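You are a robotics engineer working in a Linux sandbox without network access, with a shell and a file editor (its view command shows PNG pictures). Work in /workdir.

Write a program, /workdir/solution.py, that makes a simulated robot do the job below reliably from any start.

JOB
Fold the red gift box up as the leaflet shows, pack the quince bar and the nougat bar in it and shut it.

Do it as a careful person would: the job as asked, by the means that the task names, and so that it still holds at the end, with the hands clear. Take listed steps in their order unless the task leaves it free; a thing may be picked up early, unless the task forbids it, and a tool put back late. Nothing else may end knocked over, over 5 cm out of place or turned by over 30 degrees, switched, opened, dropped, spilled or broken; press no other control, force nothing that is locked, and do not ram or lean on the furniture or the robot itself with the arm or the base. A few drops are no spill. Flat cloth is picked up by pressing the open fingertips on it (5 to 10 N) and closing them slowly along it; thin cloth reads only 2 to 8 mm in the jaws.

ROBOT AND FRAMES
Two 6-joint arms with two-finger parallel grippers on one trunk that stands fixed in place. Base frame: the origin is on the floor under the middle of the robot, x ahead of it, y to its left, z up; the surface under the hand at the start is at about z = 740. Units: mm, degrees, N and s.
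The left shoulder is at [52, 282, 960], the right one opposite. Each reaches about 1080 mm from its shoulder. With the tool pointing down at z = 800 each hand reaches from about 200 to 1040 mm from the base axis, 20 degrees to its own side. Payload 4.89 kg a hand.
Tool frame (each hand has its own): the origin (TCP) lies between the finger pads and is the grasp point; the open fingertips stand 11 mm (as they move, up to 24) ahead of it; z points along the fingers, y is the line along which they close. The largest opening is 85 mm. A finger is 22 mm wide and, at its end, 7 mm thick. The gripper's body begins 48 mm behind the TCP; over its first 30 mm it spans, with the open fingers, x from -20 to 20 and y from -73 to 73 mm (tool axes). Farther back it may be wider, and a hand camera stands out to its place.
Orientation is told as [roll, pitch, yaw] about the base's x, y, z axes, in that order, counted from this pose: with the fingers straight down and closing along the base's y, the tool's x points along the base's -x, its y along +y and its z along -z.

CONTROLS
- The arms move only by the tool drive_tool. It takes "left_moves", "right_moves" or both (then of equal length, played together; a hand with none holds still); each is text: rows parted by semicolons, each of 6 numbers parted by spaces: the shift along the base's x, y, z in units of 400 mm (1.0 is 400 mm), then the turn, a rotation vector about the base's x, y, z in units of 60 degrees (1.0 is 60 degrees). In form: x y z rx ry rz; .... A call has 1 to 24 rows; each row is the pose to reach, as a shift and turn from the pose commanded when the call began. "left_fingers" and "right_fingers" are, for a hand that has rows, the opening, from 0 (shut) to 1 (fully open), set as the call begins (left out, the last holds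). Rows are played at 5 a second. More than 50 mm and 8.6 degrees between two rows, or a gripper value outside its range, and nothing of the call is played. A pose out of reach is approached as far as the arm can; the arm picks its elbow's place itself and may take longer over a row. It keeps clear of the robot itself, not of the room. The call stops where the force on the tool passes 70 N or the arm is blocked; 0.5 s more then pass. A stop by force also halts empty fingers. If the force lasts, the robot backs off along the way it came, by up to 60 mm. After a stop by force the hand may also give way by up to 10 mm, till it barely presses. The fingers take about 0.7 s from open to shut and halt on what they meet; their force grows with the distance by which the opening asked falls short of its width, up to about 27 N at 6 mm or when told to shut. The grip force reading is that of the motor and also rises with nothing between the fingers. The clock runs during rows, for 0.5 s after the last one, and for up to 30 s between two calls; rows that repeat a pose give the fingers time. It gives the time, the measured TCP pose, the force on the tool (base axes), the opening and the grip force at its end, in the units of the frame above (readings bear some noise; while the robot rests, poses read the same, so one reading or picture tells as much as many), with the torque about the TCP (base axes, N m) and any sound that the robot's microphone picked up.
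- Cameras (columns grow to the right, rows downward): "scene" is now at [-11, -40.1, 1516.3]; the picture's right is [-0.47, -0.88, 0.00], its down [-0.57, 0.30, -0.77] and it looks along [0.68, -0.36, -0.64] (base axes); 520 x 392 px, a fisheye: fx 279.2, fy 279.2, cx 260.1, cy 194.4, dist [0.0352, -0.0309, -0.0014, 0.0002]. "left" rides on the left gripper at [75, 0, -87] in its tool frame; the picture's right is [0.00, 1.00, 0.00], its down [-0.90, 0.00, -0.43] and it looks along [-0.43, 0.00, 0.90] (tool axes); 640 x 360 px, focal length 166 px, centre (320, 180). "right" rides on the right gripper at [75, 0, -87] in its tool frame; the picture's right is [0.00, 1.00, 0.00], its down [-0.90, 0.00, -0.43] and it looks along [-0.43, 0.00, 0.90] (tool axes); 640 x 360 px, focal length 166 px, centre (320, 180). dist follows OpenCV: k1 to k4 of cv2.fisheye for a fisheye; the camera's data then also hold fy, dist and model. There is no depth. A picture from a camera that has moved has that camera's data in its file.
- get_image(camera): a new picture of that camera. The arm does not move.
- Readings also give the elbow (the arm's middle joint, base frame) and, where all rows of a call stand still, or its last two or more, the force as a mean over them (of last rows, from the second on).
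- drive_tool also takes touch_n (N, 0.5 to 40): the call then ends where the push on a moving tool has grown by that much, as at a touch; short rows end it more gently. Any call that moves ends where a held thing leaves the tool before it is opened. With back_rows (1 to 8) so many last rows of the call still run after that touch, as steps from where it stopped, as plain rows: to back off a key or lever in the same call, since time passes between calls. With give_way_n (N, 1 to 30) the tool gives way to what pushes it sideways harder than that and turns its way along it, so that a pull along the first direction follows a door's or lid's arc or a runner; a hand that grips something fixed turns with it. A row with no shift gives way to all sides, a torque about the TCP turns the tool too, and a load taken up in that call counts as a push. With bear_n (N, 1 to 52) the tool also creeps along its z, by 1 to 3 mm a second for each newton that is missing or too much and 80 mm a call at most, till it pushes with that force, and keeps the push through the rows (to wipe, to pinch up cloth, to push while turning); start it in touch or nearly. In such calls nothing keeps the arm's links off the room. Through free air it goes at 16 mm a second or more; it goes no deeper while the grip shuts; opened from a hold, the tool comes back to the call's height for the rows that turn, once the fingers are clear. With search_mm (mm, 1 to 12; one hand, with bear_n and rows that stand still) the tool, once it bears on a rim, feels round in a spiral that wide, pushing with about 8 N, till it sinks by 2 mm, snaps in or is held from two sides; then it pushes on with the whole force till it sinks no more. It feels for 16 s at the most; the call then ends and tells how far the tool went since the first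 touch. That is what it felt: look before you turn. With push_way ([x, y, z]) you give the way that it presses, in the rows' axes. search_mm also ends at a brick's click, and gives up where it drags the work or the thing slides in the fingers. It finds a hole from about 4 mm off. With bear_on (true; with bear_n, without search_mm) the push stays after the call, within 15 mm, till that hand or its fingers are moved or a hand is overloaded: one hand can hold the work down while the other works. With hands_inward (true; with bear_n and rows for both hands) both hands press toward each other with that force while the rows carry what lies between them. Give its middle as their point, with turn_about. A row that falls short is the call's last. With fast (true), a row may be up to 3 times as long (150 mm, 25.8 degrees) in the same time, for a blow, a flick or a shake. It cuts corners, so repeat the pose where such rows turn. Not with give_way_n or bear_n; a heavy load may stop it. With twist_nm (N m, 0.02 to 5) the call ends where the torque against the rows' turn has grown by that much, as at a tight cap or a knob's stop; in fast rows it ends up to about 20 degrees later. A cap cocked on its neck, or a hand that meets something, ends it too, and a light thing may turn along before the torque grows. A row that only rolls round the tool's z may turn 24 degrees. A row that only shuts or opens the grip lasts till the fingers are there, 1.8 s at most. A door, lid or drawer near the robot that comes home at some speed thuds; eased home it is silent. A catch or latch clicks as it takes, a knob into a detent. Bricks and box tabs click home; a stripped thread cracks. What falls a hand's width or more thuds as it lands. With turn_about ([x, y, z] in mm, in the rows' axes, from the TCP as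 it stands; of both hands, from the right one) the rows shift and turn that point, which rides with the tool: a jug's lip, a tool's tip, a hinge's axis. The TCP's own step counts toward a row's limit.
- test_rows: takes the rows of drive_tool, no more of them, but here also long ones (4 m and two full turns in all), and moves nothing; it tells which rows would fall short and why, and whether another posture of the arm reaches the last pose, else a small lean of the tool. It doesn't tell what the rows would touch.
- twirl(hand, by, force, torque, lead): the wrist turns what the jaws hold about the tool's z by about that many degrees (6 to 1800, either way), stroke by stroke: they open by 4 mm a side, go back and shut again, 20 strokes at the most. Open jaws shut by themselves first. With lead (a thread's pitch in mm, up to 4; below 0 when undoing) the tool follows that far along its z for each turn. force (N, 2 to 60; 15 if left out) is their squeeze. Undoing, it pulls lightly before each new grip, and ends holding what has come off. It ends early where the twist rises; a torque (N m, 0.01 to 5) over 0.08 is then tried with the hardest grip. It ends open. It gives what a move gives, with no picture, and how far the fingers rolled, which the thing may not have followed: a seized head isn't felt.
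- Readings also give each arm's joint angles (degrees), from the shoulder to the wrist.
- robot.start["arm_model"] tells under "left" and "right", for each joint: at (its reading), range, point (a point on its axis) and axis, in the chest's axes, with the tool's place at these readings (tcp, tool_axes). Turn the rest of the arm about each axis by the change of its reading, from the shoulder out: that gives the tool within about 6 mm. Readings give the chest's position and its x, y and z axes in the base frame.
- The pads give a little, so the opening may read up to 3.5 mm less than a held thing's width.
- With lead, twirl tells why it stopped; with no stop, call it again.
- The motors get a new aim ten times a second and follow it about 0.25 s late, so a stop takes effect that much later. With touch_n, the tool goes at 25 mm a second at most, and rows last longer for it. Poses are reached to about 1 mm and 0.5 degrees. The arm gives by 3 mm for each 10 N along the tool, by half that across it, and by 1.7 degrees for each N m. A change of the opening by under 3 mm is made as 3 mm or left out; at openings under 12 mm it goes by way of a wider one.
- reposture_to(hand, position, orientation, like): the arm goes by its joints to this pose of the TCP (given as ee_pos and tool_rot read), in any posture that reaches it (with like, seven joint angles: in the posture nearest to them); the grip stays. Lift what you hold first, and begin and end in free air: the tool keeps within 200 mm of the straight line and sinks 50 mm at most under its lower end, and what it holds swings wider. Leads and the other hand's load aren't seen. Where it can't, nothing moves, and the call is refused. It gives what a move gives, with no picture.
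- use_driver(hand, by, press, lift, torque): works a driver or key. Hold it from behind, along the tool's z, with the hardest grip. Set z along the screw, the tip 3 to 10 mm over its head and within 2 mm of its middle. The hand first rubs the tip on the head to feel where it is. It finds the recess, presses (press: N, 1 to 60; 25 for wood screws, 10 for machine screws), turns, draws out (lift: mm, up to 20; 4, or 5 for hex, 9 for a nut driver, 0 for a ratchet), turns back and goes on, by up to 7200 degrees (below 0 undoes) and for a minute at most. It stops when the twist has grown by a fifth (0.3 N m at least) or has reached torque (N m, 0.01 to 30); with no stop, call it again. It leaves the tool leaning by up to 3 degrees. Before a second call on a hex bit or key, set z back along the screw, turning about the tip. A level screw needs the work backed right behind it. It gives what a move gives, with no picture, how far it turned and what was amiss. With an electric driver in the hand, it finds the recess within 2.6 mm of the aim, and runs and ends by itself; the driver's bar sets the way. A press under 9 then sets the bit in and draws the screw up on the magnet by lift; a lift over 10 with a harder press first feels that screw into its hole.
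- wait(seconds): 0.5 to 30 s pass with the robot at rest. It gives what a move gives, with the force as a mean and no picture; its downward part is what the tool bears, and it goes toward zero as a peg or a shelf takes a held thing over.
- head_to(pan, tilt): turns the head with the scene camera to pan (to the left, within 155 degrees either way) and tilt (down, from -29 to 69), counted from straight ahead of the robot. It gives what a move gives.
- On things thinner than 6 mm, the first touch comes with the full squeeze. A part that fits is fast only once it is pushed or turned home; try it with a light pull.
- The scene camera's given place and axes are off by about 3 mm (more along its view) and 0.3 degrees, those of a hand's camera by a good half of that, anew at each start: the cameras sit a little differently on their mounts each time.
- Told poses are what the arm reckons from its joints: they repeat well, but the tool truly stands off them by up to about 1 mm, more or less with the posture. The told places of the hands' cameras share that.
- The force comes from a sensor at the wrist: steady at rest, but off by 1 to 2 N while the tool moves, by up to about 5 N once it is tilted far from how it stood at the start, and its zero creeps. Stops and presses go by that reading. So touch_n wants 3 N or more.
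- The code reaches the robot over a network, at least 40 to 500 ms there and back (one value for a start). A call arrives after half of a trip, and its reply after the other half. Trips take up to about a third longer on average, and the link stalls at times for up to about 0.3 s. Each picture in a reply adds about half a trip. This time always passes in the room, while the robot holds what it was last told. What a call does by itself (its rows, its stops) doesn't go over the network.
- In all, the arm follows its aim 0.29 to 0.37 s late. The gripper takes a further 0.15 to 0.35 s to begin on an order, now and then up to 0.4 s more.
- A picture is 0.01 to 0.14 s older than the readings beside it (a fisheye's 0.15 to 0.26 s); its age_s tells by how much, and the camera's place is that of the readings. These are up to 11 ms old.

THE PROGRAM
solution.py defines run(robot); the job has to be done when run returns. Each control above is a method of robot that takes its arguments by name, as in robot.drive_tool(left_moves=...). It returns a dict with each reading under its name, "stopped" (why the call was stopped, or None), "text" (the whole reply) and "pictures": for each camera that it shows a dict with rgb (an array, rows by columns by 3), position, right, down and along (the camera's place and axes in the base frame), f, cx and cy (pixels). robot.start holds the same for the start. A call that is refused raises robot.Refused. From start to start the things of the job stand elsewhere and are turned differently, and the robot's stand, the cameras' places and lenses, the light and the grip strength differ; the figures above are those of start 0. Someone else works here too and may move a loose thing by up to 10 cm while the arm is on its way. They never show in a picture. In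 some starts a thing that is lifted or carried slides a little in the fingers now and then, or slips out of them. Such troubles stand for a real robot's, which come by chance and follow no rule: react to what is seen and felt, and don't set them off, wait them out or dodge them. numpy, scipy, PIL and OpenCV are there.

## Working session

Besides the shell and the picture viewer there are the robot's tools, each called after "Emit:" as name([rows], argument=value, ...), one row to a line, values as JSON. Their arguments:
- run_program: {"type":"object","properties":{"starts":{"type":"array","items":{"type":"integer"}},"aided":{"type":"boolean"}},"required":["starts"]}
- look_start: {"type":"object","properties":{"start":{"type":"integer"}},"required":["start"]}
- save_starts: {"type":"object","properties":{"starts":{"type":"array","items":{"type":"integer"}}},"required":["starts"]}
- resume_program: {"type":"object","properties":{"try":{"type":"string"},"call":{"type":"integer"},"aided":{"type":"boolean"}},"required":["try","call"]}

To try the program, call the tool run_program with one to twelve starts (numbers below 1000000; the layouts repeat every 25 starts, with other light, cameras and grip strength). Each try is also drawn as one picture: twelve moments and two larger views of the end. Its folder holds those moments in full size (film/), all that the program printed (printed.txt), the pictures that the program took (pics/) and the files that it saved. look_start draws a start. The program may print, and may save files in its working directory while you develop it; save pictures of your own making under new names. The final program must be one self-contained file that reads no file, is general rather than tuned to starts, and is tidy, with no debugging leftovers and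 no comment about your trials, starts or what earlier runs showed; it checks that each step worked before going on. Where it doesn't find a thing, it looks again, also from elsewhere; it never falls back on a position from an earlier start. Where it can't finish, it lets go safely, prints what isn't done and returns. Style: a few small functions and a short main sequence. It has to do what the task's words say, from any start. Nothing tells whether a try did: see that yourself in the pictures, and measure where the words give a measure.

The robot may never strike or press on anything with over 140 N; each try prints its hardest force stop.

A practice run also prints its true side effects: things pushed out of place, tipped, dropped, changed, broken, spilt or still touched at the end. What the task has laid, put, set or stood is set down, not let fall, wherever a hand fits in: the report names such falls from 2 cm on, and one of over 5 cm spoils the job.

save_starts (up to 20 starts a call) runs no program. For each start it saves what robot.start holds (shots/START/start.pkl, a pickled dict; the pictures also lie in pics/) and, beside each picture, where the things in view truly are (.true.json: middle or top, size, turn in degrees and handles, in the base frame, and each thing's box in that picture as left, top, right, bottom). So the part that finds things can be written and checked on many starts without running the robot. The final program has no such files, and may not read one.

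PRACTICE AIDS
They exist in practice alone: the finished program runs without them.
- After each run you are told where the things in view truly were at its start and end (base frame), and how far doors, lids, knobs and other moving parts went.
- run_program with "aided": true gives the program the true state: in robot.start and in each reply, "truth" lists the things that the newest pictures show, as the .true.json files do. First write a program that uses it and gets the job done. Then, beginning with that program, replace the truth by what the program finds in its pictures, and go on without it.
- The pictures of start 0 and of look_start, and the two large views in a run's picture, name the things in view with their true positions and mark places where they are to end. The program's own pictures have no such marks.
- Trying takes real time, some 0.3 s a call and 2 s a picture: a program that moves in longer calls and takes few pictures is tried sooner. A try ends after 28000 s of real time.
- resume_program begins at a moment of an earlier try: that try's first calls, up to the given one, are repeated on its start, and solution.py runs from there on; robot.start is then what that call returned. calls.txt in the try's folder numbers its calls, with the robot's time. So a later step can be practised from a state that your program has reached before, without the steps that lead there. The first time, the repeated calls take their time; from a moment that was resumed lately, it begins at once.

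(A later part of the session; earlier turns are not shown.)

Emit:
run_program(starts=[2], aided=true)

```text
start 2: the program ran to its end; ended at 92 s after 67 calls; force stops 0; side effects: none; picture: runs/018_start2/film.png
truly, at the start (base frame, mm): red gift box middle [707.0, 56.0, 741.0], turned -102.0 degrees; quince bar middle [464.0, -151.0, 757.0], turned 179.0 degrees; red gift box inside top [711.0, 55.0, 742.0], turned -102.0 degrees; nougat bar middle [458.0, -235.0, 756.0], turned 172.0 degrees; red gift box left front ear middle [649.0, 184.0, 741.0], turned to -0.0 degrees (shut 90.0, open 0.0); red gift box left wall top middle [740.0, 206.0, 741.0], turned to 0.0 degrees (shut 90.0, open 0.0); red gift box left inner wall middle [747.0, 237.0, 741.0], turned to 0.0 degrees (shut 90.0, open 0.0); red gift box left outer wall middle [734.0, 174.0, 741.0], turned to -0.0 degrees (shut 90.0, open 0.0); red gift box front wall middle [624.0, 74.0, 741.0], turned to 0.0 degrees (shut 90.0, open 0.0); sweets board middle [461.0, -193.0, 744.0], turned 176.0 degrees; red gift box left back ear middle [814.0, 148.0, 741.0], turned to 0.0 degrees (shut 90.0, open 0.0); red gift box right front ear middle [601.0, -36.0, 741.0], turned to -0.0 degrees (shut 90.0, open 0.0); red gift box right inner wall middle [668.0, -125.0, 741.0], turned to 0.0 degrees (shut 90.0, open 0.0); red gift box back wall middle [792.0, 37.0, 741.0], turned to -0.0 degrees (shut 90.0, open 0.0); red gift box right wall top middle [674.0, -94.0, 741.0], turned to 0.0 degrees (shut 90.0, open 0.0); red gift box right outer wall middle [681.0, -62.0, 741.0], turned to -0.0 degrees (shut 90.0, open 0.0)
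truly, at the end (base frame, mm): red gift box middle [753.0, 85.0, 741.0], turned -104.0 degrees; quince bar middle [464.0, -151.0, 757.0], turned 179.0 degrees; red gift box inside top [756.0, 84.0, 742.0], turned -104.0 degrees; nougat bar middle [458.0, -235.0, 756.0], turned 172.0 degrees; red gift box left inner wall middle [797.0, 265.0, 741.0], turned to 0.0 degrees (shut 90.0, open 0.0); red gift box left wall top middle [789.0, 234.0, 741.0], turned to -0.0 degrees (shut 90.0, open 0.0); red gift box left outer wall middle [781.0, 203.0, 741.0], turned to -0.0 degrees (shut 90.0, open 0.0); red gift box left back ear middle [861.0, 175.0, 741.0], turned to 0.2 degrees (shut 90.0, open 0.0); red gift box left front ear middle [698.0, 215.0, 741.0], turned to 0.0 degrees (shut 90.0, open 0.0); red gift box left lid wing middle [945.0, 146.0, 741.0], turned to 0.0 degrees (shut 90.0, open 0.0); red gift box back wall middle [836.0, 65.0, 741.0], turned to -0.0 degrees (shut 90.0, open 0.0); red gift box front wall middle [669.0, 106.0, 741.0], turned to 0.0 degrees (shut 90.0, open 0.0); red gift box lid middle [919.0, 45.0, 741.0], turned to 0.0 degrees (shut 90.0, open 0.0); red gift box tuck flap middle [998.0, 25.0, 741.0], turned to 0.0 degrees (shut 90.0, open 0.0); red gift box right outer wall middle [724.0, -32.0, 741.0], turned to -0.0 degrees (shut 90.0, open 0.0); red gift box right back ear middle [808.0, -45.0, 741.0], turned to 0.0 degrees (shut 90.0, open 0.0)
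truly, parts that move: red gift box left front ear turns from 90 (shut) to 0 (open) degrees: -0 at the start, -0 to -0 on the way, 0 at the end; red gift box left wall top turns from 90 (shut) to 0 (open) degrees: 0 at the start, -0.1 to 0 on the way, -0 at the end; red gift box left inner wall turns from 90 (shut) to 0 (open) degrees: 0 at the start, 0 to 0.1 on the way, 0 at the end; red gift box left outer wall turns from 90 (shut) to 0 (open) degrees: -0 at the start, -0 to -0 on the way, -0 at the end; red gift box front wall turns from 90 (shut) to 0 (open) degrees: 0 at the start, 0 to 0 on the way, 0 at the end; red gift box left back ear turns from 90 (shut) to 0 (open) degrees: 0 at the start, 0 to 0.2 on the way, 0.2 at the end; red gift box right front ear turns from 90 (shut) to 0 (open) degrees: -0 at the start, -0 to -0 on the way, 0 at the end; red gift box right inner wall turns from 90 (shut) to 0 (open) degrees: 0 at the start, 0 to 0 on the way, 0 at the end
tr N 3.3 [-0.2  1.8  5. ] asked (0, -50) 0 got [  3. -27.] 0.0
tr N 7.7 [-0.1 -3.   8.3] asked (0, 50) 0 got [ 1.8 38.2] -1.0
tr N 7.1 [-0.5  2.9  8.3] asked (0, -50) 0 got [  2.2 -19.2] 1.0
   >> 32.4 stopped in row 1 (left hand): the held thing left the tool; the commanded pose is now the measured one
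tr open N 16.0 [-0.3 -3.7 13.4] asked (0, 50) 0 got [-2.2 36.2] -1.0
rot base N 9.6 [ 1.5 -2.5  8.8] asked (0, 0) -20 got [-1.  1.] 0.0
rot base N 3.3 [0.2 0.  2.9] asked (0, 0) 20 got [ 0. -1.] 0.0
rot inner N 7.9 [-0.5 -1.4  7.5] asked (0, 0) 15 got [ 0.4 -0.3] 13.0
rot outer N 8.1 [0.5 0.5 7.9] asked (0, 0) -15 got [-0.1  0.8] -11.0
rot backwall N 8.0 [ 1.5 -1.8  7.3] asked (0, 0) -15 got [-0.3 -0.5] -1.0
rot crease N 6.7 [0.9 1.2 7.8] asked (0, 0) 15 got [ 0.2 -0. ] 1.0
drag inner N 5.0 [-3.3  0.3  5.6] asked (40, 0) 0 got [32.5 -0.1] -3.0
```

```bash
cd /workdir && ls && cat lib0.py && cat kin.py && cat cam.py && cat tr.py && cat mont.py
```

```text
cam.py
e1.py
e2.py
e3.py
e4.py
e5.py
e6.py
kin.py
lib0.py
mont.py
pics
runs
shots
solution.py
start0
tr.py
v
import numpy as np, cv2, pickle
from scipy.spatial.transform import Rotation as Rot
np.set_printoptions(precision=1,suppress=True,linewidth=200)
R0=np.diag([-1.,1,-1])
def rpy(r,p,y): return Rot.from_euler('xyz',[r,p,y],degrees=True).as_matrix()@R0
def rv(axis,deg): 
    a=np.array(axis,float); return Rot.from_rotvec(a/np.linalg.norm(a)*np.radians(deg)).as_matrix()
def V(*a): return np.array(a,float)
X,Y,Z=np.eye(3)
def tip(w): return 11+np.sqrt(57.15**2-(w/2-4.9)**2)-43.04-0.9*(1-w/85)
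class Bot:
    def __init__(s,robot):
        s.r=robot; s.last=robot.start; s.cmd={}; s.pics=[]
        for h in('left','right'): s.sync(h)
    def pose(s,h): return np.array(s.last[h+'_ee_pos'],float), rpy(*s.last[h+'_tool_rot'])
    def force(s,h): return np.array(s.last[h+'_ft_force'],float)
    def sync(s,h): s.cmd[h]=s.pose(h)
    def go(s,left=None,right=None,step=40,turn=8,lf=None,rf=None,hold=0,verbose=False,**kw):
        paths={h:(p if isinstance(p,list) else [p]) for h,p in(('left',left),('right',right)) if p is not None}
        n=len(next(iter(paths.values())))
        cur={h:s.cmd[h] for h in paths}; rows={h:[] for h in paths}
        for i in range(n):
            k=1
            for h in paths:
                p,R=paths[h][i]
                k=max(k,int(np.ceil(np.linalg.norm(p-cur[h][0])/step-1e-6)),int(np.ceil(np.degrees(Rot.from_matrix(R@cur[h][1].T).magnitude())/turn-1e-6)))
            for h in paths:
                p,R=paths[h][i]; p=np.array(p,float); w=Rot.from_matrix(R@cur[h][1].T).as_rotvec()
                for j in range(1,k+1):
                    rows[h].append((cur[h][0]+(p-cur[h][0])*j/k,Rot.from_rotvec(w*j/k).as_matrix()@cur[h][1]))
                cur[h]=(p,R)
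        for h in rows: rows[h]+= [rows[h][-1]]*hold
        N=len(next(iter(rows.values())))
        for a in range(0,N,24):
            args=dict(kw)
            for h in rows:
                p0,Q0=s.cmd[h]
                args[h+'_moves']=';'.join(' '.join('%.5f'%v for v in (*((p-p0)/400),*(np.degrees(Rot.from_matrix(R@Q0.T).as_rotvec())/60))) for p,R in rows[h][a:a+24])
            if lf is not None and a==0: args['left_fingers']=lf/85
            if rf is not None and a==0: args['right_fingers']=rf/85
            s.last=s.r.drive_tool(**args)
            extra=[l for l in s.last['text'].split('\n') if 'as much as was asked' not in l and not l.startswith(('left_','right_','time','chest','head','left joints','right joints'))]
            if verbose: print(s.last['text'])
            elif extra: print('   >>',s.last['time'],' | '.join(extra)[:400])
            if s.last['stopped']:
                for h in rows: s.sync(h)
                return s.last
            for h in rows:
                s.cmd[h]=rows[h][a:a+24][-1]
                if 'bear_n' in kw or 'give_way_n' in kw or h+' hand out of reach' in s.last['text']:
                    if 'bear_n' not in kw: print('   resync',h,s.pose(h)[0]-s.cmd[h][0])
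                    s.sync(h)
        return s.last
    def pic(s,c):
        s.lastpic=s.r.get_image(camera=c)
        return s.lastpic['pictures'][c]
    def truth(s,cams=('scene',)):
        T={}
        for c in cams:
            s.pic(c); T.update({t['name'].replace('red gift box ',''):t for t in s.lastpic['truth']})
        return T
    def show(s,tag='',cams=('scene',)):
        T=s.truth(cams); b=T.get('red gift box',{})
        print(tag,'|',b.get('centre'),b.get('yaw'),b.get('tilt'),{''.join(w[0] for w in n.split()):t['now'] for n,t in T.items() if abs(t.get('now',0))>.5})
        return T
def frame(zdir,xdir):
    z=V(*zdir)/np.linalg.norm(zdir); x=V(*xdir); x=x-z*(x@z); x/=np.linalg.norm(x)
    return np.array([x,np.cross(z,x),z]).T
import numpy as np
SIDE={'left':-1,'right':1}
LIM=np.array([[-170,170],[-95,112],[2,164],[-66,273],[-170,170],[-175,175.]])
def ik(hand,p,R,links=False):
    """vectorised; returns joints (deg), reach margin"""
    m=np.array([1,SIDE[hand],1.]); p=np.asarray(p,float)*m; tz=R[...,:,2]*m; tx=R[...,:,0]*m
    base=np.array([60,-420,960.])
    w=p-242*tz-base
    q1=np.arctan2(w[...,1],w[...,0])-np.arcsin(np.clip(134/np.hypot(w[...,0],w[...,1]),-1,1))
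    z0=np.zeros_like(q1)
    n=np.stack([-np.sin(q1),np.cos(q1),z0],-1); e=np.stack([np.cos(q1),np.sin(q1),z0],-1)
    u=np.cross(tz,n); u=u/np.linalg.norm(u,axis=-1,keepdims=True)
    dot=lambda a,b:(a*b).sum(-1)
    q5=np.arccos(dot(tz,n))
    w1=w-100*u-134*n
    a,h=dot(w1,e),w1[...,2]; D=np.hypot(a,h)
    q3=np.arccos(np.clip((D*D-425**2-392**2)/(2*425*392),-1,1))
    q2=np.arctan2(a,h)-np.arctan2(392*np.sin(q3),425+392*np.cos(q3))
    phi=np.arctan2(dot(u,e),u[...,2])
    q4=q2+q3+np.pi/2-phi
    q6=np.arctan2(-dot(tx,np.cross(tz,u)),-dot(tx,u))
    q=np.degrees(np.stack([q1,q2,q3,q4,q5,q6],-1))
    if links:
        el=425*(np.sin(q2)[...,None]*e+np.cos(q2)[...,None]*np.array([0,0,1.]))
        return q,817-D,{k:(v+base)*m for k,v in dict(elbow=el,w1=w1,w2=w-100*u,w3=w).items()},n*m,u*m
    return q,817-D
if __name__=='__main__':
    from lib0 import *
    print(ik('left',[836.7,-80.4,953.3],rpy(.2,-39.7,-57.2)),[18.3,50.2,61.8,144.9,66.5,-31.8])
    print(ik('right',[763.4,-425.9,1003.2],rpy(.2,-39.9,32.9)),[-22.3,20,103,148.3,58.1,-47.9])
    print(ik('left',[883,-230,926],rpy(0,-40,-57)))
import numpy as np, cv2
def project(pic,P):
    P=np.asarray(P,float); d=P-np.array(pic['position'])
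    x,y,z=d@np.array(pic['right']),d@np.array(pic['down']),d@np.array(pic['along'])
    if pic.get('model')=='fisheye':
        r=np.hypot(x,y)+1e-9; t=np.arctan2(r,z); k=pic['dist']
        s=t*(1+k[0]*t**2+k[1]*t**4+k[2]*t**6+k[3]*t**8)/r
        s=np.where(t<1.3,s,np.nan)
    else: s=np.where(z>1,1/np.maximum(z,1),np.nan)
    return np.stack([pic['cx']+pic['f']*x*s,pic['cy']+pic.get('fy',pic['f'])*y*s],-1)
def ortho(pic,P):
    uv=np.nan_to_num(project(pic,P),nan=-99).astype(np.float32)
    return cv2.remap(pic['rgb'],uv[...,0]-.5,uv[...,1]-.5,cv2.INTER_LINEAR)
import json
def load(f):
    p=json.load(open(f[:-4]+'.json')); p['rgb']=cv2.imread(f)[...,::-1].copy(); return p
import json,glob,numpy as np,pickle,sys
def things(i):
    d={}
    for f in sorted(glob.glob(f'shots/{i}/pics/*.true.json')):
        for t in json.load(open(f))['things']: d[t['name']]=t
    return d
if __name__=='__main__':
  for i in range(int(sys.argv[1]),int(sys.argv[2])):
    d=things(i)
    b=d['red gift box']
    print(i,b['centre'],b['size'],b['yaw'],[ (n,d[n]['centre'],d[n]['size'],d[n]['yaw']) for n in d if 'red gift' not in n])
    if len(sys.argv)>3:
      a=np.radians(b['yaw']);R=np.array([[np.cos(a),np.sin(a),0],[-np.sin(a),np.cos(a),0],[0,0,1]])
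      for n,t in d.items():
        if 'pivot' in t:
            L=lambda p:np.round(R@(np.array(p)-b['centre']))
            print('   ',n,'c',L(t['centre']),'piv',L(t['pivot']),'h',[L(h) for h in t.get('handles',[])],t['shut_open'],np.round(R@t['axis'],1))
import sys,glob,cv2,numpy as np
# usage: mont.py run pattern cols scale [x0 x1 y0 y1] 
run=sorted(glob.glob(f'runs/{sys.argv[1]}*'))[-1]; fs=sorted(glob.glob(f'{run}/pics/{sys.argv[2]}.png'))
fs=[f for f in fs if '/000_' not in f]
cols=int(sys.argv[3]); sc=float(sys.argv[4]); ims=[]
if len(sys.argv)>9: fs=eval('fs['+sys.argv[9]+']')
for f in fs:
    im=cv2.imread(f)
    if len(sys.argv)>8: x0,x1,y0,y1=map(int,sys.argv[5:9]); im=im[y0:y1,x0:x1]
    im=cv2.resize(im,None,fx=sc,fy=sc,interpolation=cv2.INTER_CUBIC); cv2.putText(im,f.split('/')[-1][:-4],(3,14),0,.5,(255,255,0),1); ims.append(im)
H=max(i.shape[0] for i in ims);W=max(i.shape[1] for i in ims)
ims=[cv2.copyMakeBorder(i,0,H-i.shape[0],0,W-i.shape[1],0) for i in ims]
while len(ims)%cols: ims.append(ims[0]*0)
cv2.imwrite('v/a.png',np.vstack([np.hstack(ims[i:i+cols]) for i in range(0,len(ims),cols)]))
```

```bash
cd /workdir && cat e4.py && cat e5.py && cat e6.py && ls runs && ls start0 start0/pics shots/2 shots/2/pics
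```

```text
def run(robot):
    b=Bot(robot)
    T=b.truth(); t=T['red gift box']; c=V(*t['centre'][:2],740); yaw=t['yaw']; B=rv(Z,yaw)
    def at(pt,R,off): return (c+B@V(*pt)-B@R@V(*off),B@R)
    RH=frame(-Z,Y)
    RH=frame(-Z,-Y)
    oh=(0,0,tip(70))
    b.go(right=at((0,30,60),RH,oh),left=(V(450,350,950),rpy(0,0,0)),rf=70,lf=0)
    b.go(right=at((0,30,8),RH,oh))
    b.go(right=at((0,30,-5),RH,oh),step=2,touch_n=4)
    z=b.pose('right')[0][2]-740-tip(70)-10
    b.go(right=at((0,30,z),RH,oh),hold=1); print(b.force('right'))
    c0,y0=c,yaw; path=[]
    for s in np.linspace(0,1,13)[1:]:
        c=c0+(V(631,132,740)-c0)*s; yaw=y0+(-134.6-y0)*s; B=rv(Z,yaw); path.append(at((0,30,z),RH,oh))
    b.go(right=path,hold=1); print(b.force('right')); T=b.show('slid')
    b.go(right=at((0,30,20),RH,oh))
    t=T['red gift box']; c=V(*t['centre'][:2],740); yaw=t['yaw']; B=rv(Z,yaw)
    RH=rv(X,-20)@rv(Y,20)@frame(-Z,X); oh=(0,0,24)
    b.go(right=at((0,35,20),RH,oh),rf=0)
    b.go(right=at((0,35,-5),RH,oh),step=2,touch_n=4)
    b.go(right=(b.cmd['right'][0]-Z*8,B@RH),hold=1); print(b.force('right'))
    R2=rv(X,50)@frame(-Z,-Y)
    def Q(a,r=50):
        s,k=np.sin(np.radians(a)),np.cos(np.radians(a))
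        return at((-30,-56-r*k-s,1+r*s-k),R2,(-11,0,24))
    def rep(tag): print(tag,B.T@(b.pose('left')[0]+b.pose('left')[1]@V(-11,0,24)-c),B.T@b.force('left'),B.T@b.force('right')); return b.show()
    b.go(left=at((-30,-135,40),R2,(-11,0,24)))
    b.go(left=at((-30,-135,-12),R2,(-11,0,24)),hold=1)
    b.go(left=Q(-12),step=10)
    a0=-10
    for top,w in ((90,0),(90,0),(90,20),(110,0),(120,0),(130,0),(140,0)):
        b.go(left=[Q(a,50) for a in np.arange(a0,top+1,10)],hold=1)
        if w: b.last=robot.wait(seconds=w)
        b.show(top)
        b.go(left=[Q(a,50) for a in np.arange(top,top-61,-10)],hold=1); a0=top-60; b.show('released')
    b.last=robot.wait(seconds=30);b.show('later')
def run(robot):
    b=Bot(robot)
    c=V(640,113,740); B=rv(Z,-121)
    def at(pt,R,off): return (c+B@V(*pt)-B@R@V(*off),B@R)
    R2=rv(X,50)@frame(-Z,-Y)
    def Q(a,r=50):
        s,k=np.sin(np.radians(a)),np.cos(np.radians(a))
        return at((-30,-56-r*k-s,1+r*s-k),R2,(-11,0,24))
    b.go(left=Q(-12),step=10)
    a0=-10
    for top,w in ((90,0),(90,0),(90,20),(110,0),(120,0),(130,0),(140,0),(150,0),(160,0)):
        b.go(left=[Q(a,50) for a in np.arange(a0,top+1,10)],hold=1)
        if w: b.last=robot.wait(seconds=w)
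        b.show(top); print(B.T@b.force('left'))
        b.go(left=[Q(a,50) for a in np.arange(top,19,-10)],hold=1); a0=20; b.show('released')
    b.last=robot.wait(seconds=30);b.show('later')
def run(robot):
    b=Bot(robot)
    def box():
        t=b.truth()['red gift box']; return V(*t['centre'][:2],740),t['yaw']
    def trial(name,pt,w,N,d,rot,step,xdir=-Y,h='left'):
        c,yaw=box(); B=rv(Z,yaw); R=B@frame(-Z,xdir); p=c+B@V(*pt,0)+Z*tip(w)
        g=lambda *a,**k: b.go(**{h:a[0]},**k)
        g((p+Z*12,R),lf=w,hold=2); g((p+Z*(1.8-N/2.4),R),step=5,hold=1); f0=b.force(h)
        p=b.cmd[h][0]; n=int(max(np.linalg.norm(d),abs(rot)*2)/step)
        g([(p+V(*d,0)*s,rv(Z,rot*s)@R) for s in np.linspace(0,1,n+1)[1:]],hold=1); f=b.force(h)
        g((b.cmd[h][0]+Z*20,b.cmd[h][1]))
        c2,y2=box(); moved=c2+rv(Z,y2)@V(*pt,0)-c-B@V(*pt,0)
        print(name,'N',f0[2],f,'asked',d,rot,'got',moved[:2],y2-yaw)
    b.go(right=(V(450,-400,1000),rpy(0,0,0)),left=(V(700,100,850),rpy(0,0,0)))
    trial('tr',(0,45),0,4,(0,-50),0,5)
    trial('tr',(0,45),0,10,(0,50),0,5)
    trial('tr',(0,45),0,10,(0,-50),0,20)
    trial('tr open',(0,45),70,20,(0,50),0,5)
    trial('rot base',(0,0),85,10,(0,0),-20,5)
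    trial('rot base',(0,0),85,3,(0,0),20,5)
    trial('rot inner',(-185,0),85,10,(0,0),15,5,xdir=-X)
    trial('rot outer',(-120,0),85,10,(0,0),-15,5,xdir=-X)
    trial('rot backwall',(0,86),85,10,(0,0),-15,5)
    trial('rot crease',(0,56),85,10,(0,0),15,5,xdir=-X)
    trial('drag inner',(-185,0),0,6,(40,0),0,5)
003_start3
004_start3
005_start3
006_start2
007_start2
008_start2
009_start2
010_start2
011_start2
012_start2
013_start2
014_start2
015_start2
016_start2
017_start2
018_start2
shots/2:
pics
start.pkl

shots/2/pics:
000_left.json
000_left.png
000_left.true.json
000_right.json
000_right.png
000_right.true.json
000_scene.json
000_scene.png
000_scene.true.json

start0:
pics

start0/pics:
000_left.json
000_left.png
000_right.json
000_right.png
000_scene.json
000_scene.png
```

View /workdir/start0/pics/000_scene.png

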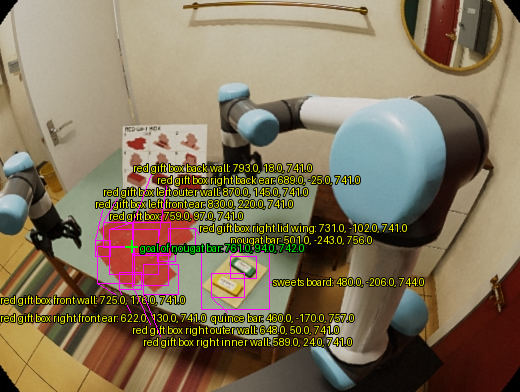

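```bash
cd /workdir && python3 tr.py 0 25 | cut -c1-330; python3 tr.py 2 3 v; ls runs/015_start2 runs/015_start2/*| head -60; cat shots/2/pics/000_scene.true.json | head -c 3000
```

```text
0 [759.0, 97.0, 741.0] [181.0, 112.0, 2.0] -157.0 [('quince bar', [460.0, -170.0, 757.0], [95.0, 40.0, 18.0], -148.0), ('nougat bar', [501.0, -243.0, 756.0], [90.0, 36.0, 17.0], -155.0), ('sweets board', [480.0, -206.0, 744.0], [140.0, 180.0, 8.0], -151.0)]
1 [731.0, 124.0, 741.0] [181.0, 112.0, 2.0] -25.0 [('quince bar', [484.0, -177.0, 757.0], [95.0, 40.0, 18.0], -124.0), ('nougat bar', [551.0, -228.0, 756.0], [90.0, 36.0, 17.0], -131.0)]
2 [707.0, 56.0, 741.0] [181.0, 112.0, 2.0] -102.0 [('quince bar', [464.0, -151.0, 757.0], [95.0, 40.0, 18.0], 179.0), ('nougat bar', [458.0, -235.0, 756.0], [90.0, 36.0, 17.0], 172.0), ('sweets board', [461.0, -193.0, 744.0], [140.0, 180.0, 8.0], 176.0)]
3 [691.0, 93.0, 741.0] [181.0, 112.0, 2.0] -160.0 [('quince bar', [472.0, -175.0, 757.0], [95.0, 40.0, 18.0], 49.0), ('nougat bar', [412.0, -116.0, 756.0], [90.0, 36.0, 17.0], 42.0), ('gift box leaflet', [973.0, -290.0, 873.0], [420.0, 193.0, 265.0], -147.0), ('sweets board', [442.0, -146.0, 744.0], [140.0, 180.0, 8.0], 46.0)]
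4 [801.0, 239.0, 741.0] [181.0, 112.0, 2.0] -172.0 [('quince bar', [627.0, -59.0, 757.0], [95.0, 40.0, 18.0], 77.0), ('nougat bar', [546.0, -36.0, 756.0], [90.0, 36.0, 17.0], 70.0), ('sweets board', [587.0, -48.0, 744.0], [140.0, 180.0, 8.0], 74.0)]
5 [775.0, 216.0, 741.0] [181.0, 112.0, 2.0] -46.0 [('quince bar', [749.0, -221.0, 757.0], [95.0, 40.0, 18.0], -17.0), ('nougat bar', [778.0, -142.0, 756.0], [90.0, 36.0, 17.0], -24.0), ('sweets board', [763.0, -181.0, 744.0], [140.0, 180.0, 8.0], -20.0)]
6 [681.0, -30.0, 741.0] [181.0, 112.0, 2.0] -64.0 [('quince bar', [499.0, -326.0, 757.0], [95.0, 40.0, 18.0], -95.0), ('nougat bar', [582.0, -338.0, 756.0], [90.0, 36.0, 17.0], -102.0), ('sweets board', [540.0, -332.0, 744.0], [140.0, 180.0, 8.0], -98.0)]
7 [769.0, 100.0, 741.0] [181.0, 112.0, 2.0] -149.0 [('quince bar', [694.0, -275.0, 757.0], [95.0, 40.0, 18.0], 41.0), ('nougat bar', [642.0, -209.0, 756.0], [90.0, 36.0, 17.0], 34.0), ('sweets board', [668.0, -242.0, 744.0], [140.0, 180.0, 8.0], 38.0)]
8 [692.0, 79.0, 741.0] [181.0, 112.0, 2.0] -53.0 [('quince bar', [536.0, -91.0, 757.0], [95.0, 40.0, 18.0], 37.0), ('nougat bar', [489.0, -21.0, 756.0], [90.0, 36.0, 17.0], 30.0), ('sweets board', [512.0, -56.0, 744.0], [140.0, 180.0, 8.0], 34.0)]
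9 [820.0, 145.0, 741.0] [181.0, 112.0, 2.0] -12.0 [('quince bar', [545.0, -23.0, 757.0], [95.0, 40.0, 18.0], 114.0), ('nougat bar', [467.0, -53.0, 756.0], [90.0, 36.0, 17.0], 107.0), ('sweets board', [506.0, -38.0, 744.0], [140.0, 180.0, 8.0], 111.0)]
10 [775.0, -39.0, 741.0] [181.0, 112.0, 2.0] -139.0 [('quince bar', [548.0, -236.0, 757.0], [95.0, 40.0, 18.0], -137.0), ('nougat bar', [602.0, -301.0, 756.0], [90.0, 36.0, 17.0], -144.0), ('sweets board', [575.0, -268.0, 744.0], [140.0, 180.0, 8.0], -140.0)]
11 [703.0, 223.0, 741.0] [181.0, 112.0, 2.0] -128.0 [('quince bar', [506.0, -113.0, 757.0], [95.0, 40.0, 18.0], 9.0), ('nougat bar', [497.0, -29.0, 756.0], [90.0, 36.0, 17.0], 2.0), ('sweets board', [502.0, -71.0, 744.0], [140.0, 180.0, 8.0], 6.0)]
12 [773.0, 22.0, 741.0] [181.0, 112.0, 2.0] -134.0 [('quince bar', [522.0, -166.0, 757.0], [95.0, 40.0, 18.0], -153.0), ('nougat bar', [557.0, -243.0, 756.0], [90.0, 36.0, 17.0], -160.0), ('sweets board', [540.0, -205.0, 744.0], [140.0, 180.0, 8.0], -156.0)]
13 [764.0, 14.0, 741.0] [181.0, 112.0, 2.0] -177.0 [('quince bar', [430.0, -203.0, 757.0], [95.0, 40.0, 18.0], -65.0), ('nougat bar', [508.0, -171.0, 756.0], [90.0, 36.0, 17.0], -72.0), ('sweets board', [469.0, -187.0, 744.0], [140.0, 180.0, 8.0], -68.0)]
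14 [780.0, 149.0, 741.0] [181.0, 112.0, 2.0] 63.0 [('quince bar', [588.0, -152.0, 757.0], [95.0, 40.0, 18.0], 147.0), ('nougat bar', [540.0, -221.0, 756.0], [90.0, 36.0, 17.0], 140.0), ('sweets board', [564.0, -187.0, 744.0], [140.0, 180.0, 8.0], 144.0)]
15 [726.0, 197.0, 741.0] [181.0, 112.0, 2.0] -105.0 [('quince bar', [381.0, -170.0, 757.0], [95.0, 40.0, 18.0], -64.0), ('nougat bar', [458.0, -137.0, 756.0], [90.0, 36.0, 17.0], -71.0), ('gift box leaflet', [982.0, -239.0, 873.0], [420.0, 193.0, 265.0], -152.0), ('sweets board', [420.0, -153.0, 744.0], [140.0, 180.0, 8.0], -67.
16 [664.0, 102.0, 741.0] [181.0, 112.0, 2.0] -21.0 [('quince bar', [422.0, -160.0, 757.0], [95.0, 40.0, 18.0], -39.0), ('nougat bar', [478.0, -97.0, 756.0], [90.0, 36.0, 17.0], -46.0)]
17 [747.0, 171.0, 741.0] [181.0, 112.0, 2.0] -156.0 [('quince bar', [420.0, -60.0, 757.0], [95.0, 40.0, 18.0], -80.0), ('nougat bar', [503.0, -49.0, 756.0], [90.0, 36.0, 17.0], -87.0), ('sweets board', [462.0, -54.0, 744.0], [140.0, 180.0, 8.0], -83.0)]
18 [803.0, 122.0, 741.0] [181.0, 112.0, 2.0] -137.0 [('quince bar', [624.0, -208.0, 757.0], [95.0, 40.0, 18.0], 7.0), ('nougat bar', [618.0, -125.0, 756.0], [90.0, 36.0, 17.0], 0.0), ('sweets board', [621.0, -167.0, 744.0], [140.0, 180.0, 8.0], 4.0)]
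19 [722.0, 109.0, 741.0] [181.0, 112.0, 2.0] 150.0 [('quince bar', [466.0, -120.0, 757.0], [95.0, 40.0, 18.0], 126.0), ('nougat bar', [396.0, -165.0, 756.0], [90.0, 36.0, 17.0], 119.0), ('sweets board', [431.0, -143.0, 744.0], [140.0, 180.0, 8.0], 123.0)]
20 [724.0, 121.0, 741.0] [181.0, 112.0, 2.0] -117.0 [('quince bar', [501.0, -83.0, 757.0], [95.0, 40.0, 18.0], 121.0), ('nougat bar', [427.0, -122.0, 756.0], [90.0, 36.0, 17.0], 114.0), ('sweets board', [464.0, -102.0, 744.0], [140.0, 180.0, 8.0], 118.0)]
21 [698.0, 91.0, 741.0] [181.0, 112.0, 2.0] -123.0 [('quince bar', [487.0, -228.0, 757.0], [95.0, 40.0, 18.0], -34.0), ('nougat bar', [538.0, -161.0, 756.0], [90.0, 36.0, 17.0], -41.0), ('sweets board', [512.0, -195.0, 744.0], [140.0, 180.0, 8.0], -37.0)]
22 [790.0, 65.0, 741.0] [181.0, 112.0, 2.0] -139.0 [('quince bar', [448.0, -116.0, 757.0], [95.0, 40.0, 18.0], -90.0), ('nougat bar', [532.0, -120.0, 756.0], [90.0, 36.0, 17.0], -97.0), ('sweets board', [490.0, -118.0, 744.0], [140.0, 180.0, 8.0], -93.0)]
23 [743.0, 113.0, 741.0] [181.0, 112.0, 2.0] -158.0 [('quince bar', [492.0, -221.0, 757.0], [95.0, 40.0, 18.0], -13.0), ('nougat bar', [515.0, -141.0, 756.0], [90.0, 36.0, 17.0], -20.0), ('sweets board', [504.0, -181.0, 744.0], [140.0, 180.0, 8.0], -16.0)]
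24 [778.0, 44.0, 741.0] [181.0, 112.0, 2.0] -23.0 [('quince bar', [587.0, -235.0, 757.0], [95.0, 40.0, 18.0], -21.0), ('nougat bar', [621.0, -158.0, 756.0], [90.0, 36.0, 17.0], -28.0), ('sweets board', [604.0, -196.0, 744.0], [140.0, 180.0, 8.0], -24.0)]
2 [707.0, 56.0, 741.0] [181.0, 112.0, 2.0] -102.0 [('quince bar', [464.0, -151.0, 757.0], [95.0, 40.0, 18.0], 179.0), ('nougat bar', [458.0, -235.0, 756.0], [90.0, 36.0, 17.0], 172.0), ('sweets board', [461.0, -193.0, 744.0], [140.0, 180.0, 8.0], 176.0)]
    red gift box left front ear c [-113.  -83.    0.] piv [-89. -85.   0.] h [array([-132.,  -79.,    0.])] [90.0, 0.0] [0. 1. 0.]
    red gift box left wall top c [-154.    1.    0.] piv [-151.    2.    0.] h [] [90.0, 0.0] [0. 1. 0.]
    red gift box left inner wall c [-185.    1.    0.] piv [-156.    2.    0.] h [array([-207.,    2.,    0.])] [90.0, 0.0] [0. 1. 0.]
    red gift box left outer wall c [-121.    2.    0.] piv [-90.   1.   0.] h [] [90.0, 0.0] [0. 1. 0.]
    red gift box front wall c [ -0. -85.   0.] piv [ -1. -55.   0.] h [] [90.0, 0.0] [-1.  0.  0.]
    red gift box left back ear c [-112.   86.    0.] piv [-88.  88.   0.] h [array([-132.,   82.,    0.])] [90.0, 0.0] [0. 1. 0.]
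    red gift box right front ear c [112. -85.   0.] piv [ 88. -87.   0.] h [array([132., -81.,   0.])] [90.0, 0.0] [-0. -1.  0.]
    red gift box right inner wall c [185.  -1.   0.] piv [156.  -1.   0.] h [array([207.,  -1.,   0.])] [90.0, 0.0] [-0. -1.  0.]
    red gift box back wall c [ 1. 87.  0.] piv [ 0. 56.  0.] h [] [90.0, 0.0] [ 1. -0.  0.]
    red gift box right wall top c [154.  -1.   0.] piv [150.  -1.   0.] h [] [90.0, 0.0] [-0. -1.  0.]
    red gift box right outer wall c [121.  -1.   0.] piv [91. -0.  0.] h [] [90.0, 0.0] [-0. -1.  0.]
runs/015_start2/calls.txt
runs/015_start2/film.png
runs/015_start2/printed.txt
runs/015_start2/solution.py

runs/015_start2:
calls.txt
film
film.png
pics
printed.txt
solution.py

runs/015_start2/film:
00_0s.png
01_7s.png
02_19s.png
03_24s.png
04_31s.png
05_36s.png
06_45s.png
07_50s.png
08_56s.png
09_61s.png
10_85s.png
11_85s.png

runs/015_start2/pics:
000_left.json
000_left.png
000_right.json
000_right.png
000_scene.json
000_scene.png
001_scene.json
001_scene.png
008_scene.json
008_scene.png
017_scene.json
017_scene.png
020_scene.json
020_scene.png
022_scene.json
022_scene.png
024_scene.json
024_scene.png
026_scene.json
026_scene.png
028_scene.json
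028_scene.png
030_scene.json
030_scene.png
032_scene.json
032_scene.png
034_scene.json
034_scene.png
036_scene.json
036_scene.png
038_scene.json
038_scene.png
{"time_s": 0.0, "things": [{"name": "red gift box", "centre": [707.0, 56.0, 741.0], "size": [181.0, 112.0, 2.0], "yaw": -102.0, "tilt": 0, "foot_top_z": [740.0, 742.0], "box": [250, 265, 305, 299]}, {"name": "quince bar", "centre": [464.0, -151.0, 757.0], "size": [95.0, 40.0, 18.0], "yaw": 179.0, "tilt": 0, "foot_top_z": [748.0, 766.0], "box": [327, 325, 346, 356]}, {"name": "red gift box inside", "top": [711.0, 55.0, 742.0], "size": [142.0, 86.0], "yaw": -102.0}, {"name": "nougat bar", "centre": [458.0, -235.0, 756.0], "size": [90.0, 36.0, 17.0], "yaw": 172.0, "tilt": 0, "foot_top_z": [748.0, 765.0], "box": [354, 328, 371, 358]}, {"name": "red gift box left front ear", "centre": [649.0, 184.0, 741.0], "handles": [[657.0, 202.0, 741.0]], "moves": "turns", "axis": [0.98, -0.22, 0.0], "pivot": [642.0, 161.0, 741.0], "now": -0.0, "shut_open": [90.0, 0.0], "box": [233, 283, 250, 297]}, {"name": "red gift box left wall top", "centre": [740.0, 206.0, 741.0], "moves": "turns", "axis": [0.98, -0.22, 0.0], "pivot": [740.0, 203.0, 741.0], "now": 0.0, "shut_open": [90.0, 0.0]}, {"name": "red gift box left inner wall", "centre": [747.0, 237.0, 741.0], "handles": [[752.0, 258.0, 741.0]], "moves": "turns", "axis": [0.98, -0.22, 0.0], "pivot": [741.0, 208.0, 741.0], "now": 0.0, "shut_open": [90.0, 0.0], "box": [220, 259, 245, 281]}, {"name": "red gift box left outer wall", "centre": [734.0, 174.0, 741.0], "moves": "turns", "axis": [0.98, -0.22, 0.0], "pivot": [727.0, 144.0, 741.0], "now": -0.0, "shut_open": [90.0, 0.0], "box": [234, 261, 260, 286]}, {"name": "red gift box front wall", "centre": [624.0, 74.0, 741.0], "moves": "turns",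 "axis": [0.22, 0.98, 0.0], "pivot": [653.0, 68.0, 741.0], "now": 0.0, "shut_open": [90.0, 0.0], "box": [243, 285, 296, 311]}, {"name": "sweets board", "centre": [461.0, -193.0, 744.0], "size": [140.0, 180.0, 8.0], "yaw": 176.0, "tilt": 0, "foot_top_z": [740.0, 748.0], "box": [317, 317, 384, 372]}, {"name": "red gift box left back ear", "centre": [814.0, 148.0, 741.0], "handles": [[815.0, 168.0, 741.0]], "moves": "turns", "axis": [0.98, -0.22, 0.0], "pivot": [811.0, 124.0, 741.0], "now": 0.0, "shut_open": [90.0, 0.0], "box": [250, 255, 265, 265]}, {"name": "red gift box right front ear", "centre": [601.0, -36.0, 741.0], "handles": [[600.0, -56.0, 741.0]], "moves": "turns", "axis": [-0.98, 0.22, 0.0], "pivot": [604.0, -12.0, 741.0], "now": -0.0, "shut_open": [90.0, 0.0], "box": [292, 298, 310, 313]}, {"name": "red gift box right inner wall", "centre": [668.0, -125.0, 741.0], "handles": [[663.0, -146.0, 741.0]], "moves": "turns", "axis": [-0.98, 0.22, 0.0], "pivot": [674.0, -96.0, 741.0], "now": 0.0, "shut_open": [90.0, 0.0], "box": [315, 281, 337, 307]}, {"name": "red gift box back wall", "centre": [792.0, 37.0, 741.0], "moves": "turns", "axis": [-0.22, -0.98, 0.0], "pivot": [762.0, 44.0, 741.0], "now": -0.0, "shut_open": [90.0, 0.0], "box": [261, 256, 308, 277]}, {"name": "red gift box right wall top", "centre": [674.0, -94.0, 741.0
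```

View /workdir/runs/015_start2/film.png

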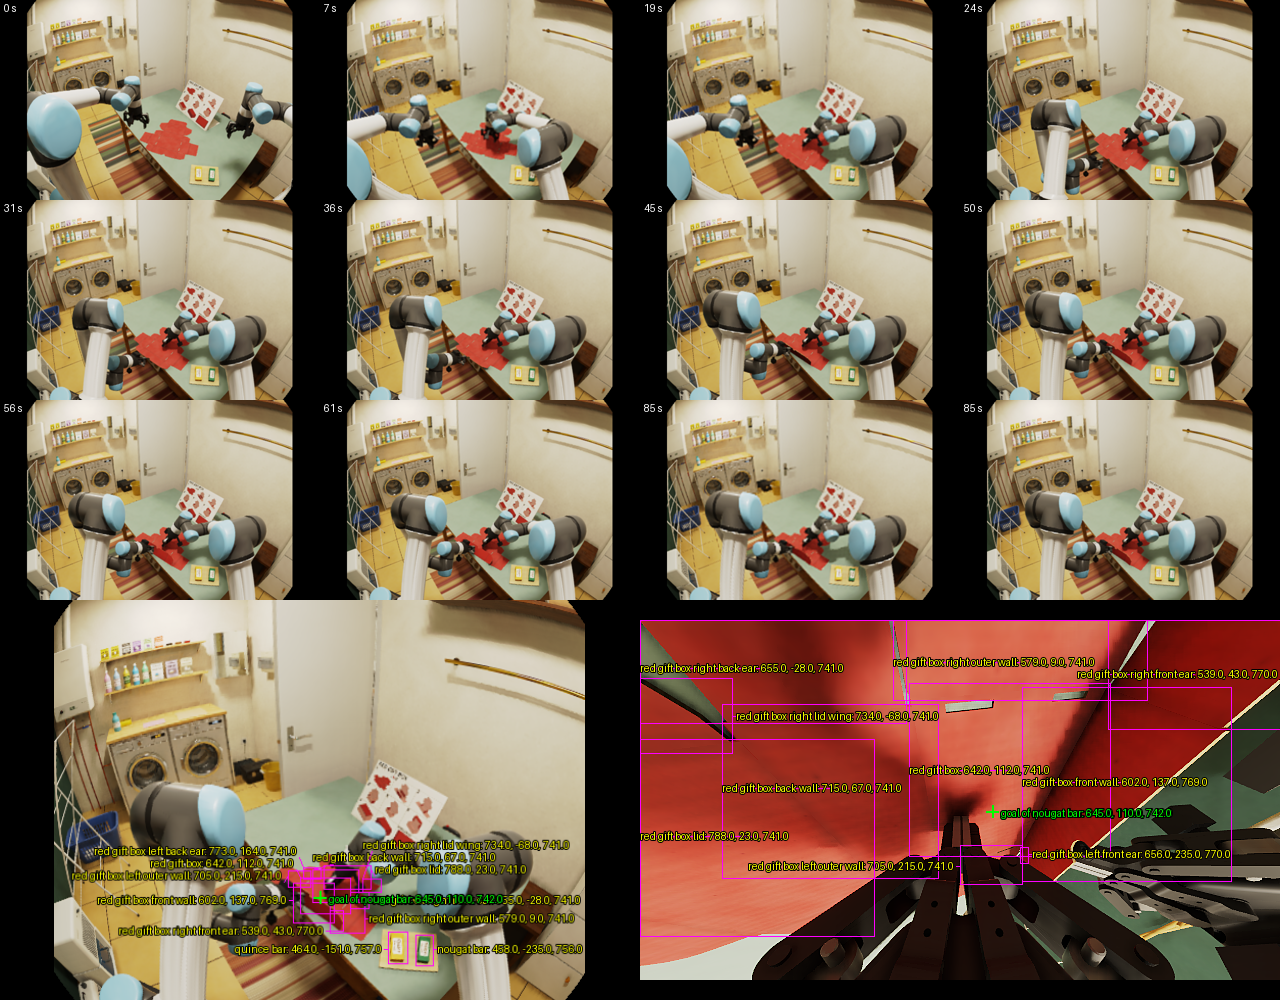

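```bash
cd /workdir && ls -la v pics | head -60
```

```text
pics:
total 8
drwxr-xr-x 2 agent agent 4096 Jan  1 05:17 .
drwxr-xr-x 7 agent agent 4096 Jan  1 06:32 ..

v:
total 16220
drwxr-xr-x 2 agent agent    4096 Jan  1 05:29 .
drwxr-xr-x 7 agent agent    4096 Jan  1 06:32 ..
-rw-r--r-- 1 agent agent 1072771 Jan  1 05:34 a.png
-rw-r--r-- 1 agent agent 4717774 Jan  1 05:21 all_left.png
-rw-r--r-- 1 agent agent 4251847 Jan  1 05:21 all_right.png
-rw-r--r-- 1 agent agent 4053818 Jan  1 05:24 all_scene.png
-rw-r--r-- 1 agent agent 2495791 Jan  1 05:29 b.png
```

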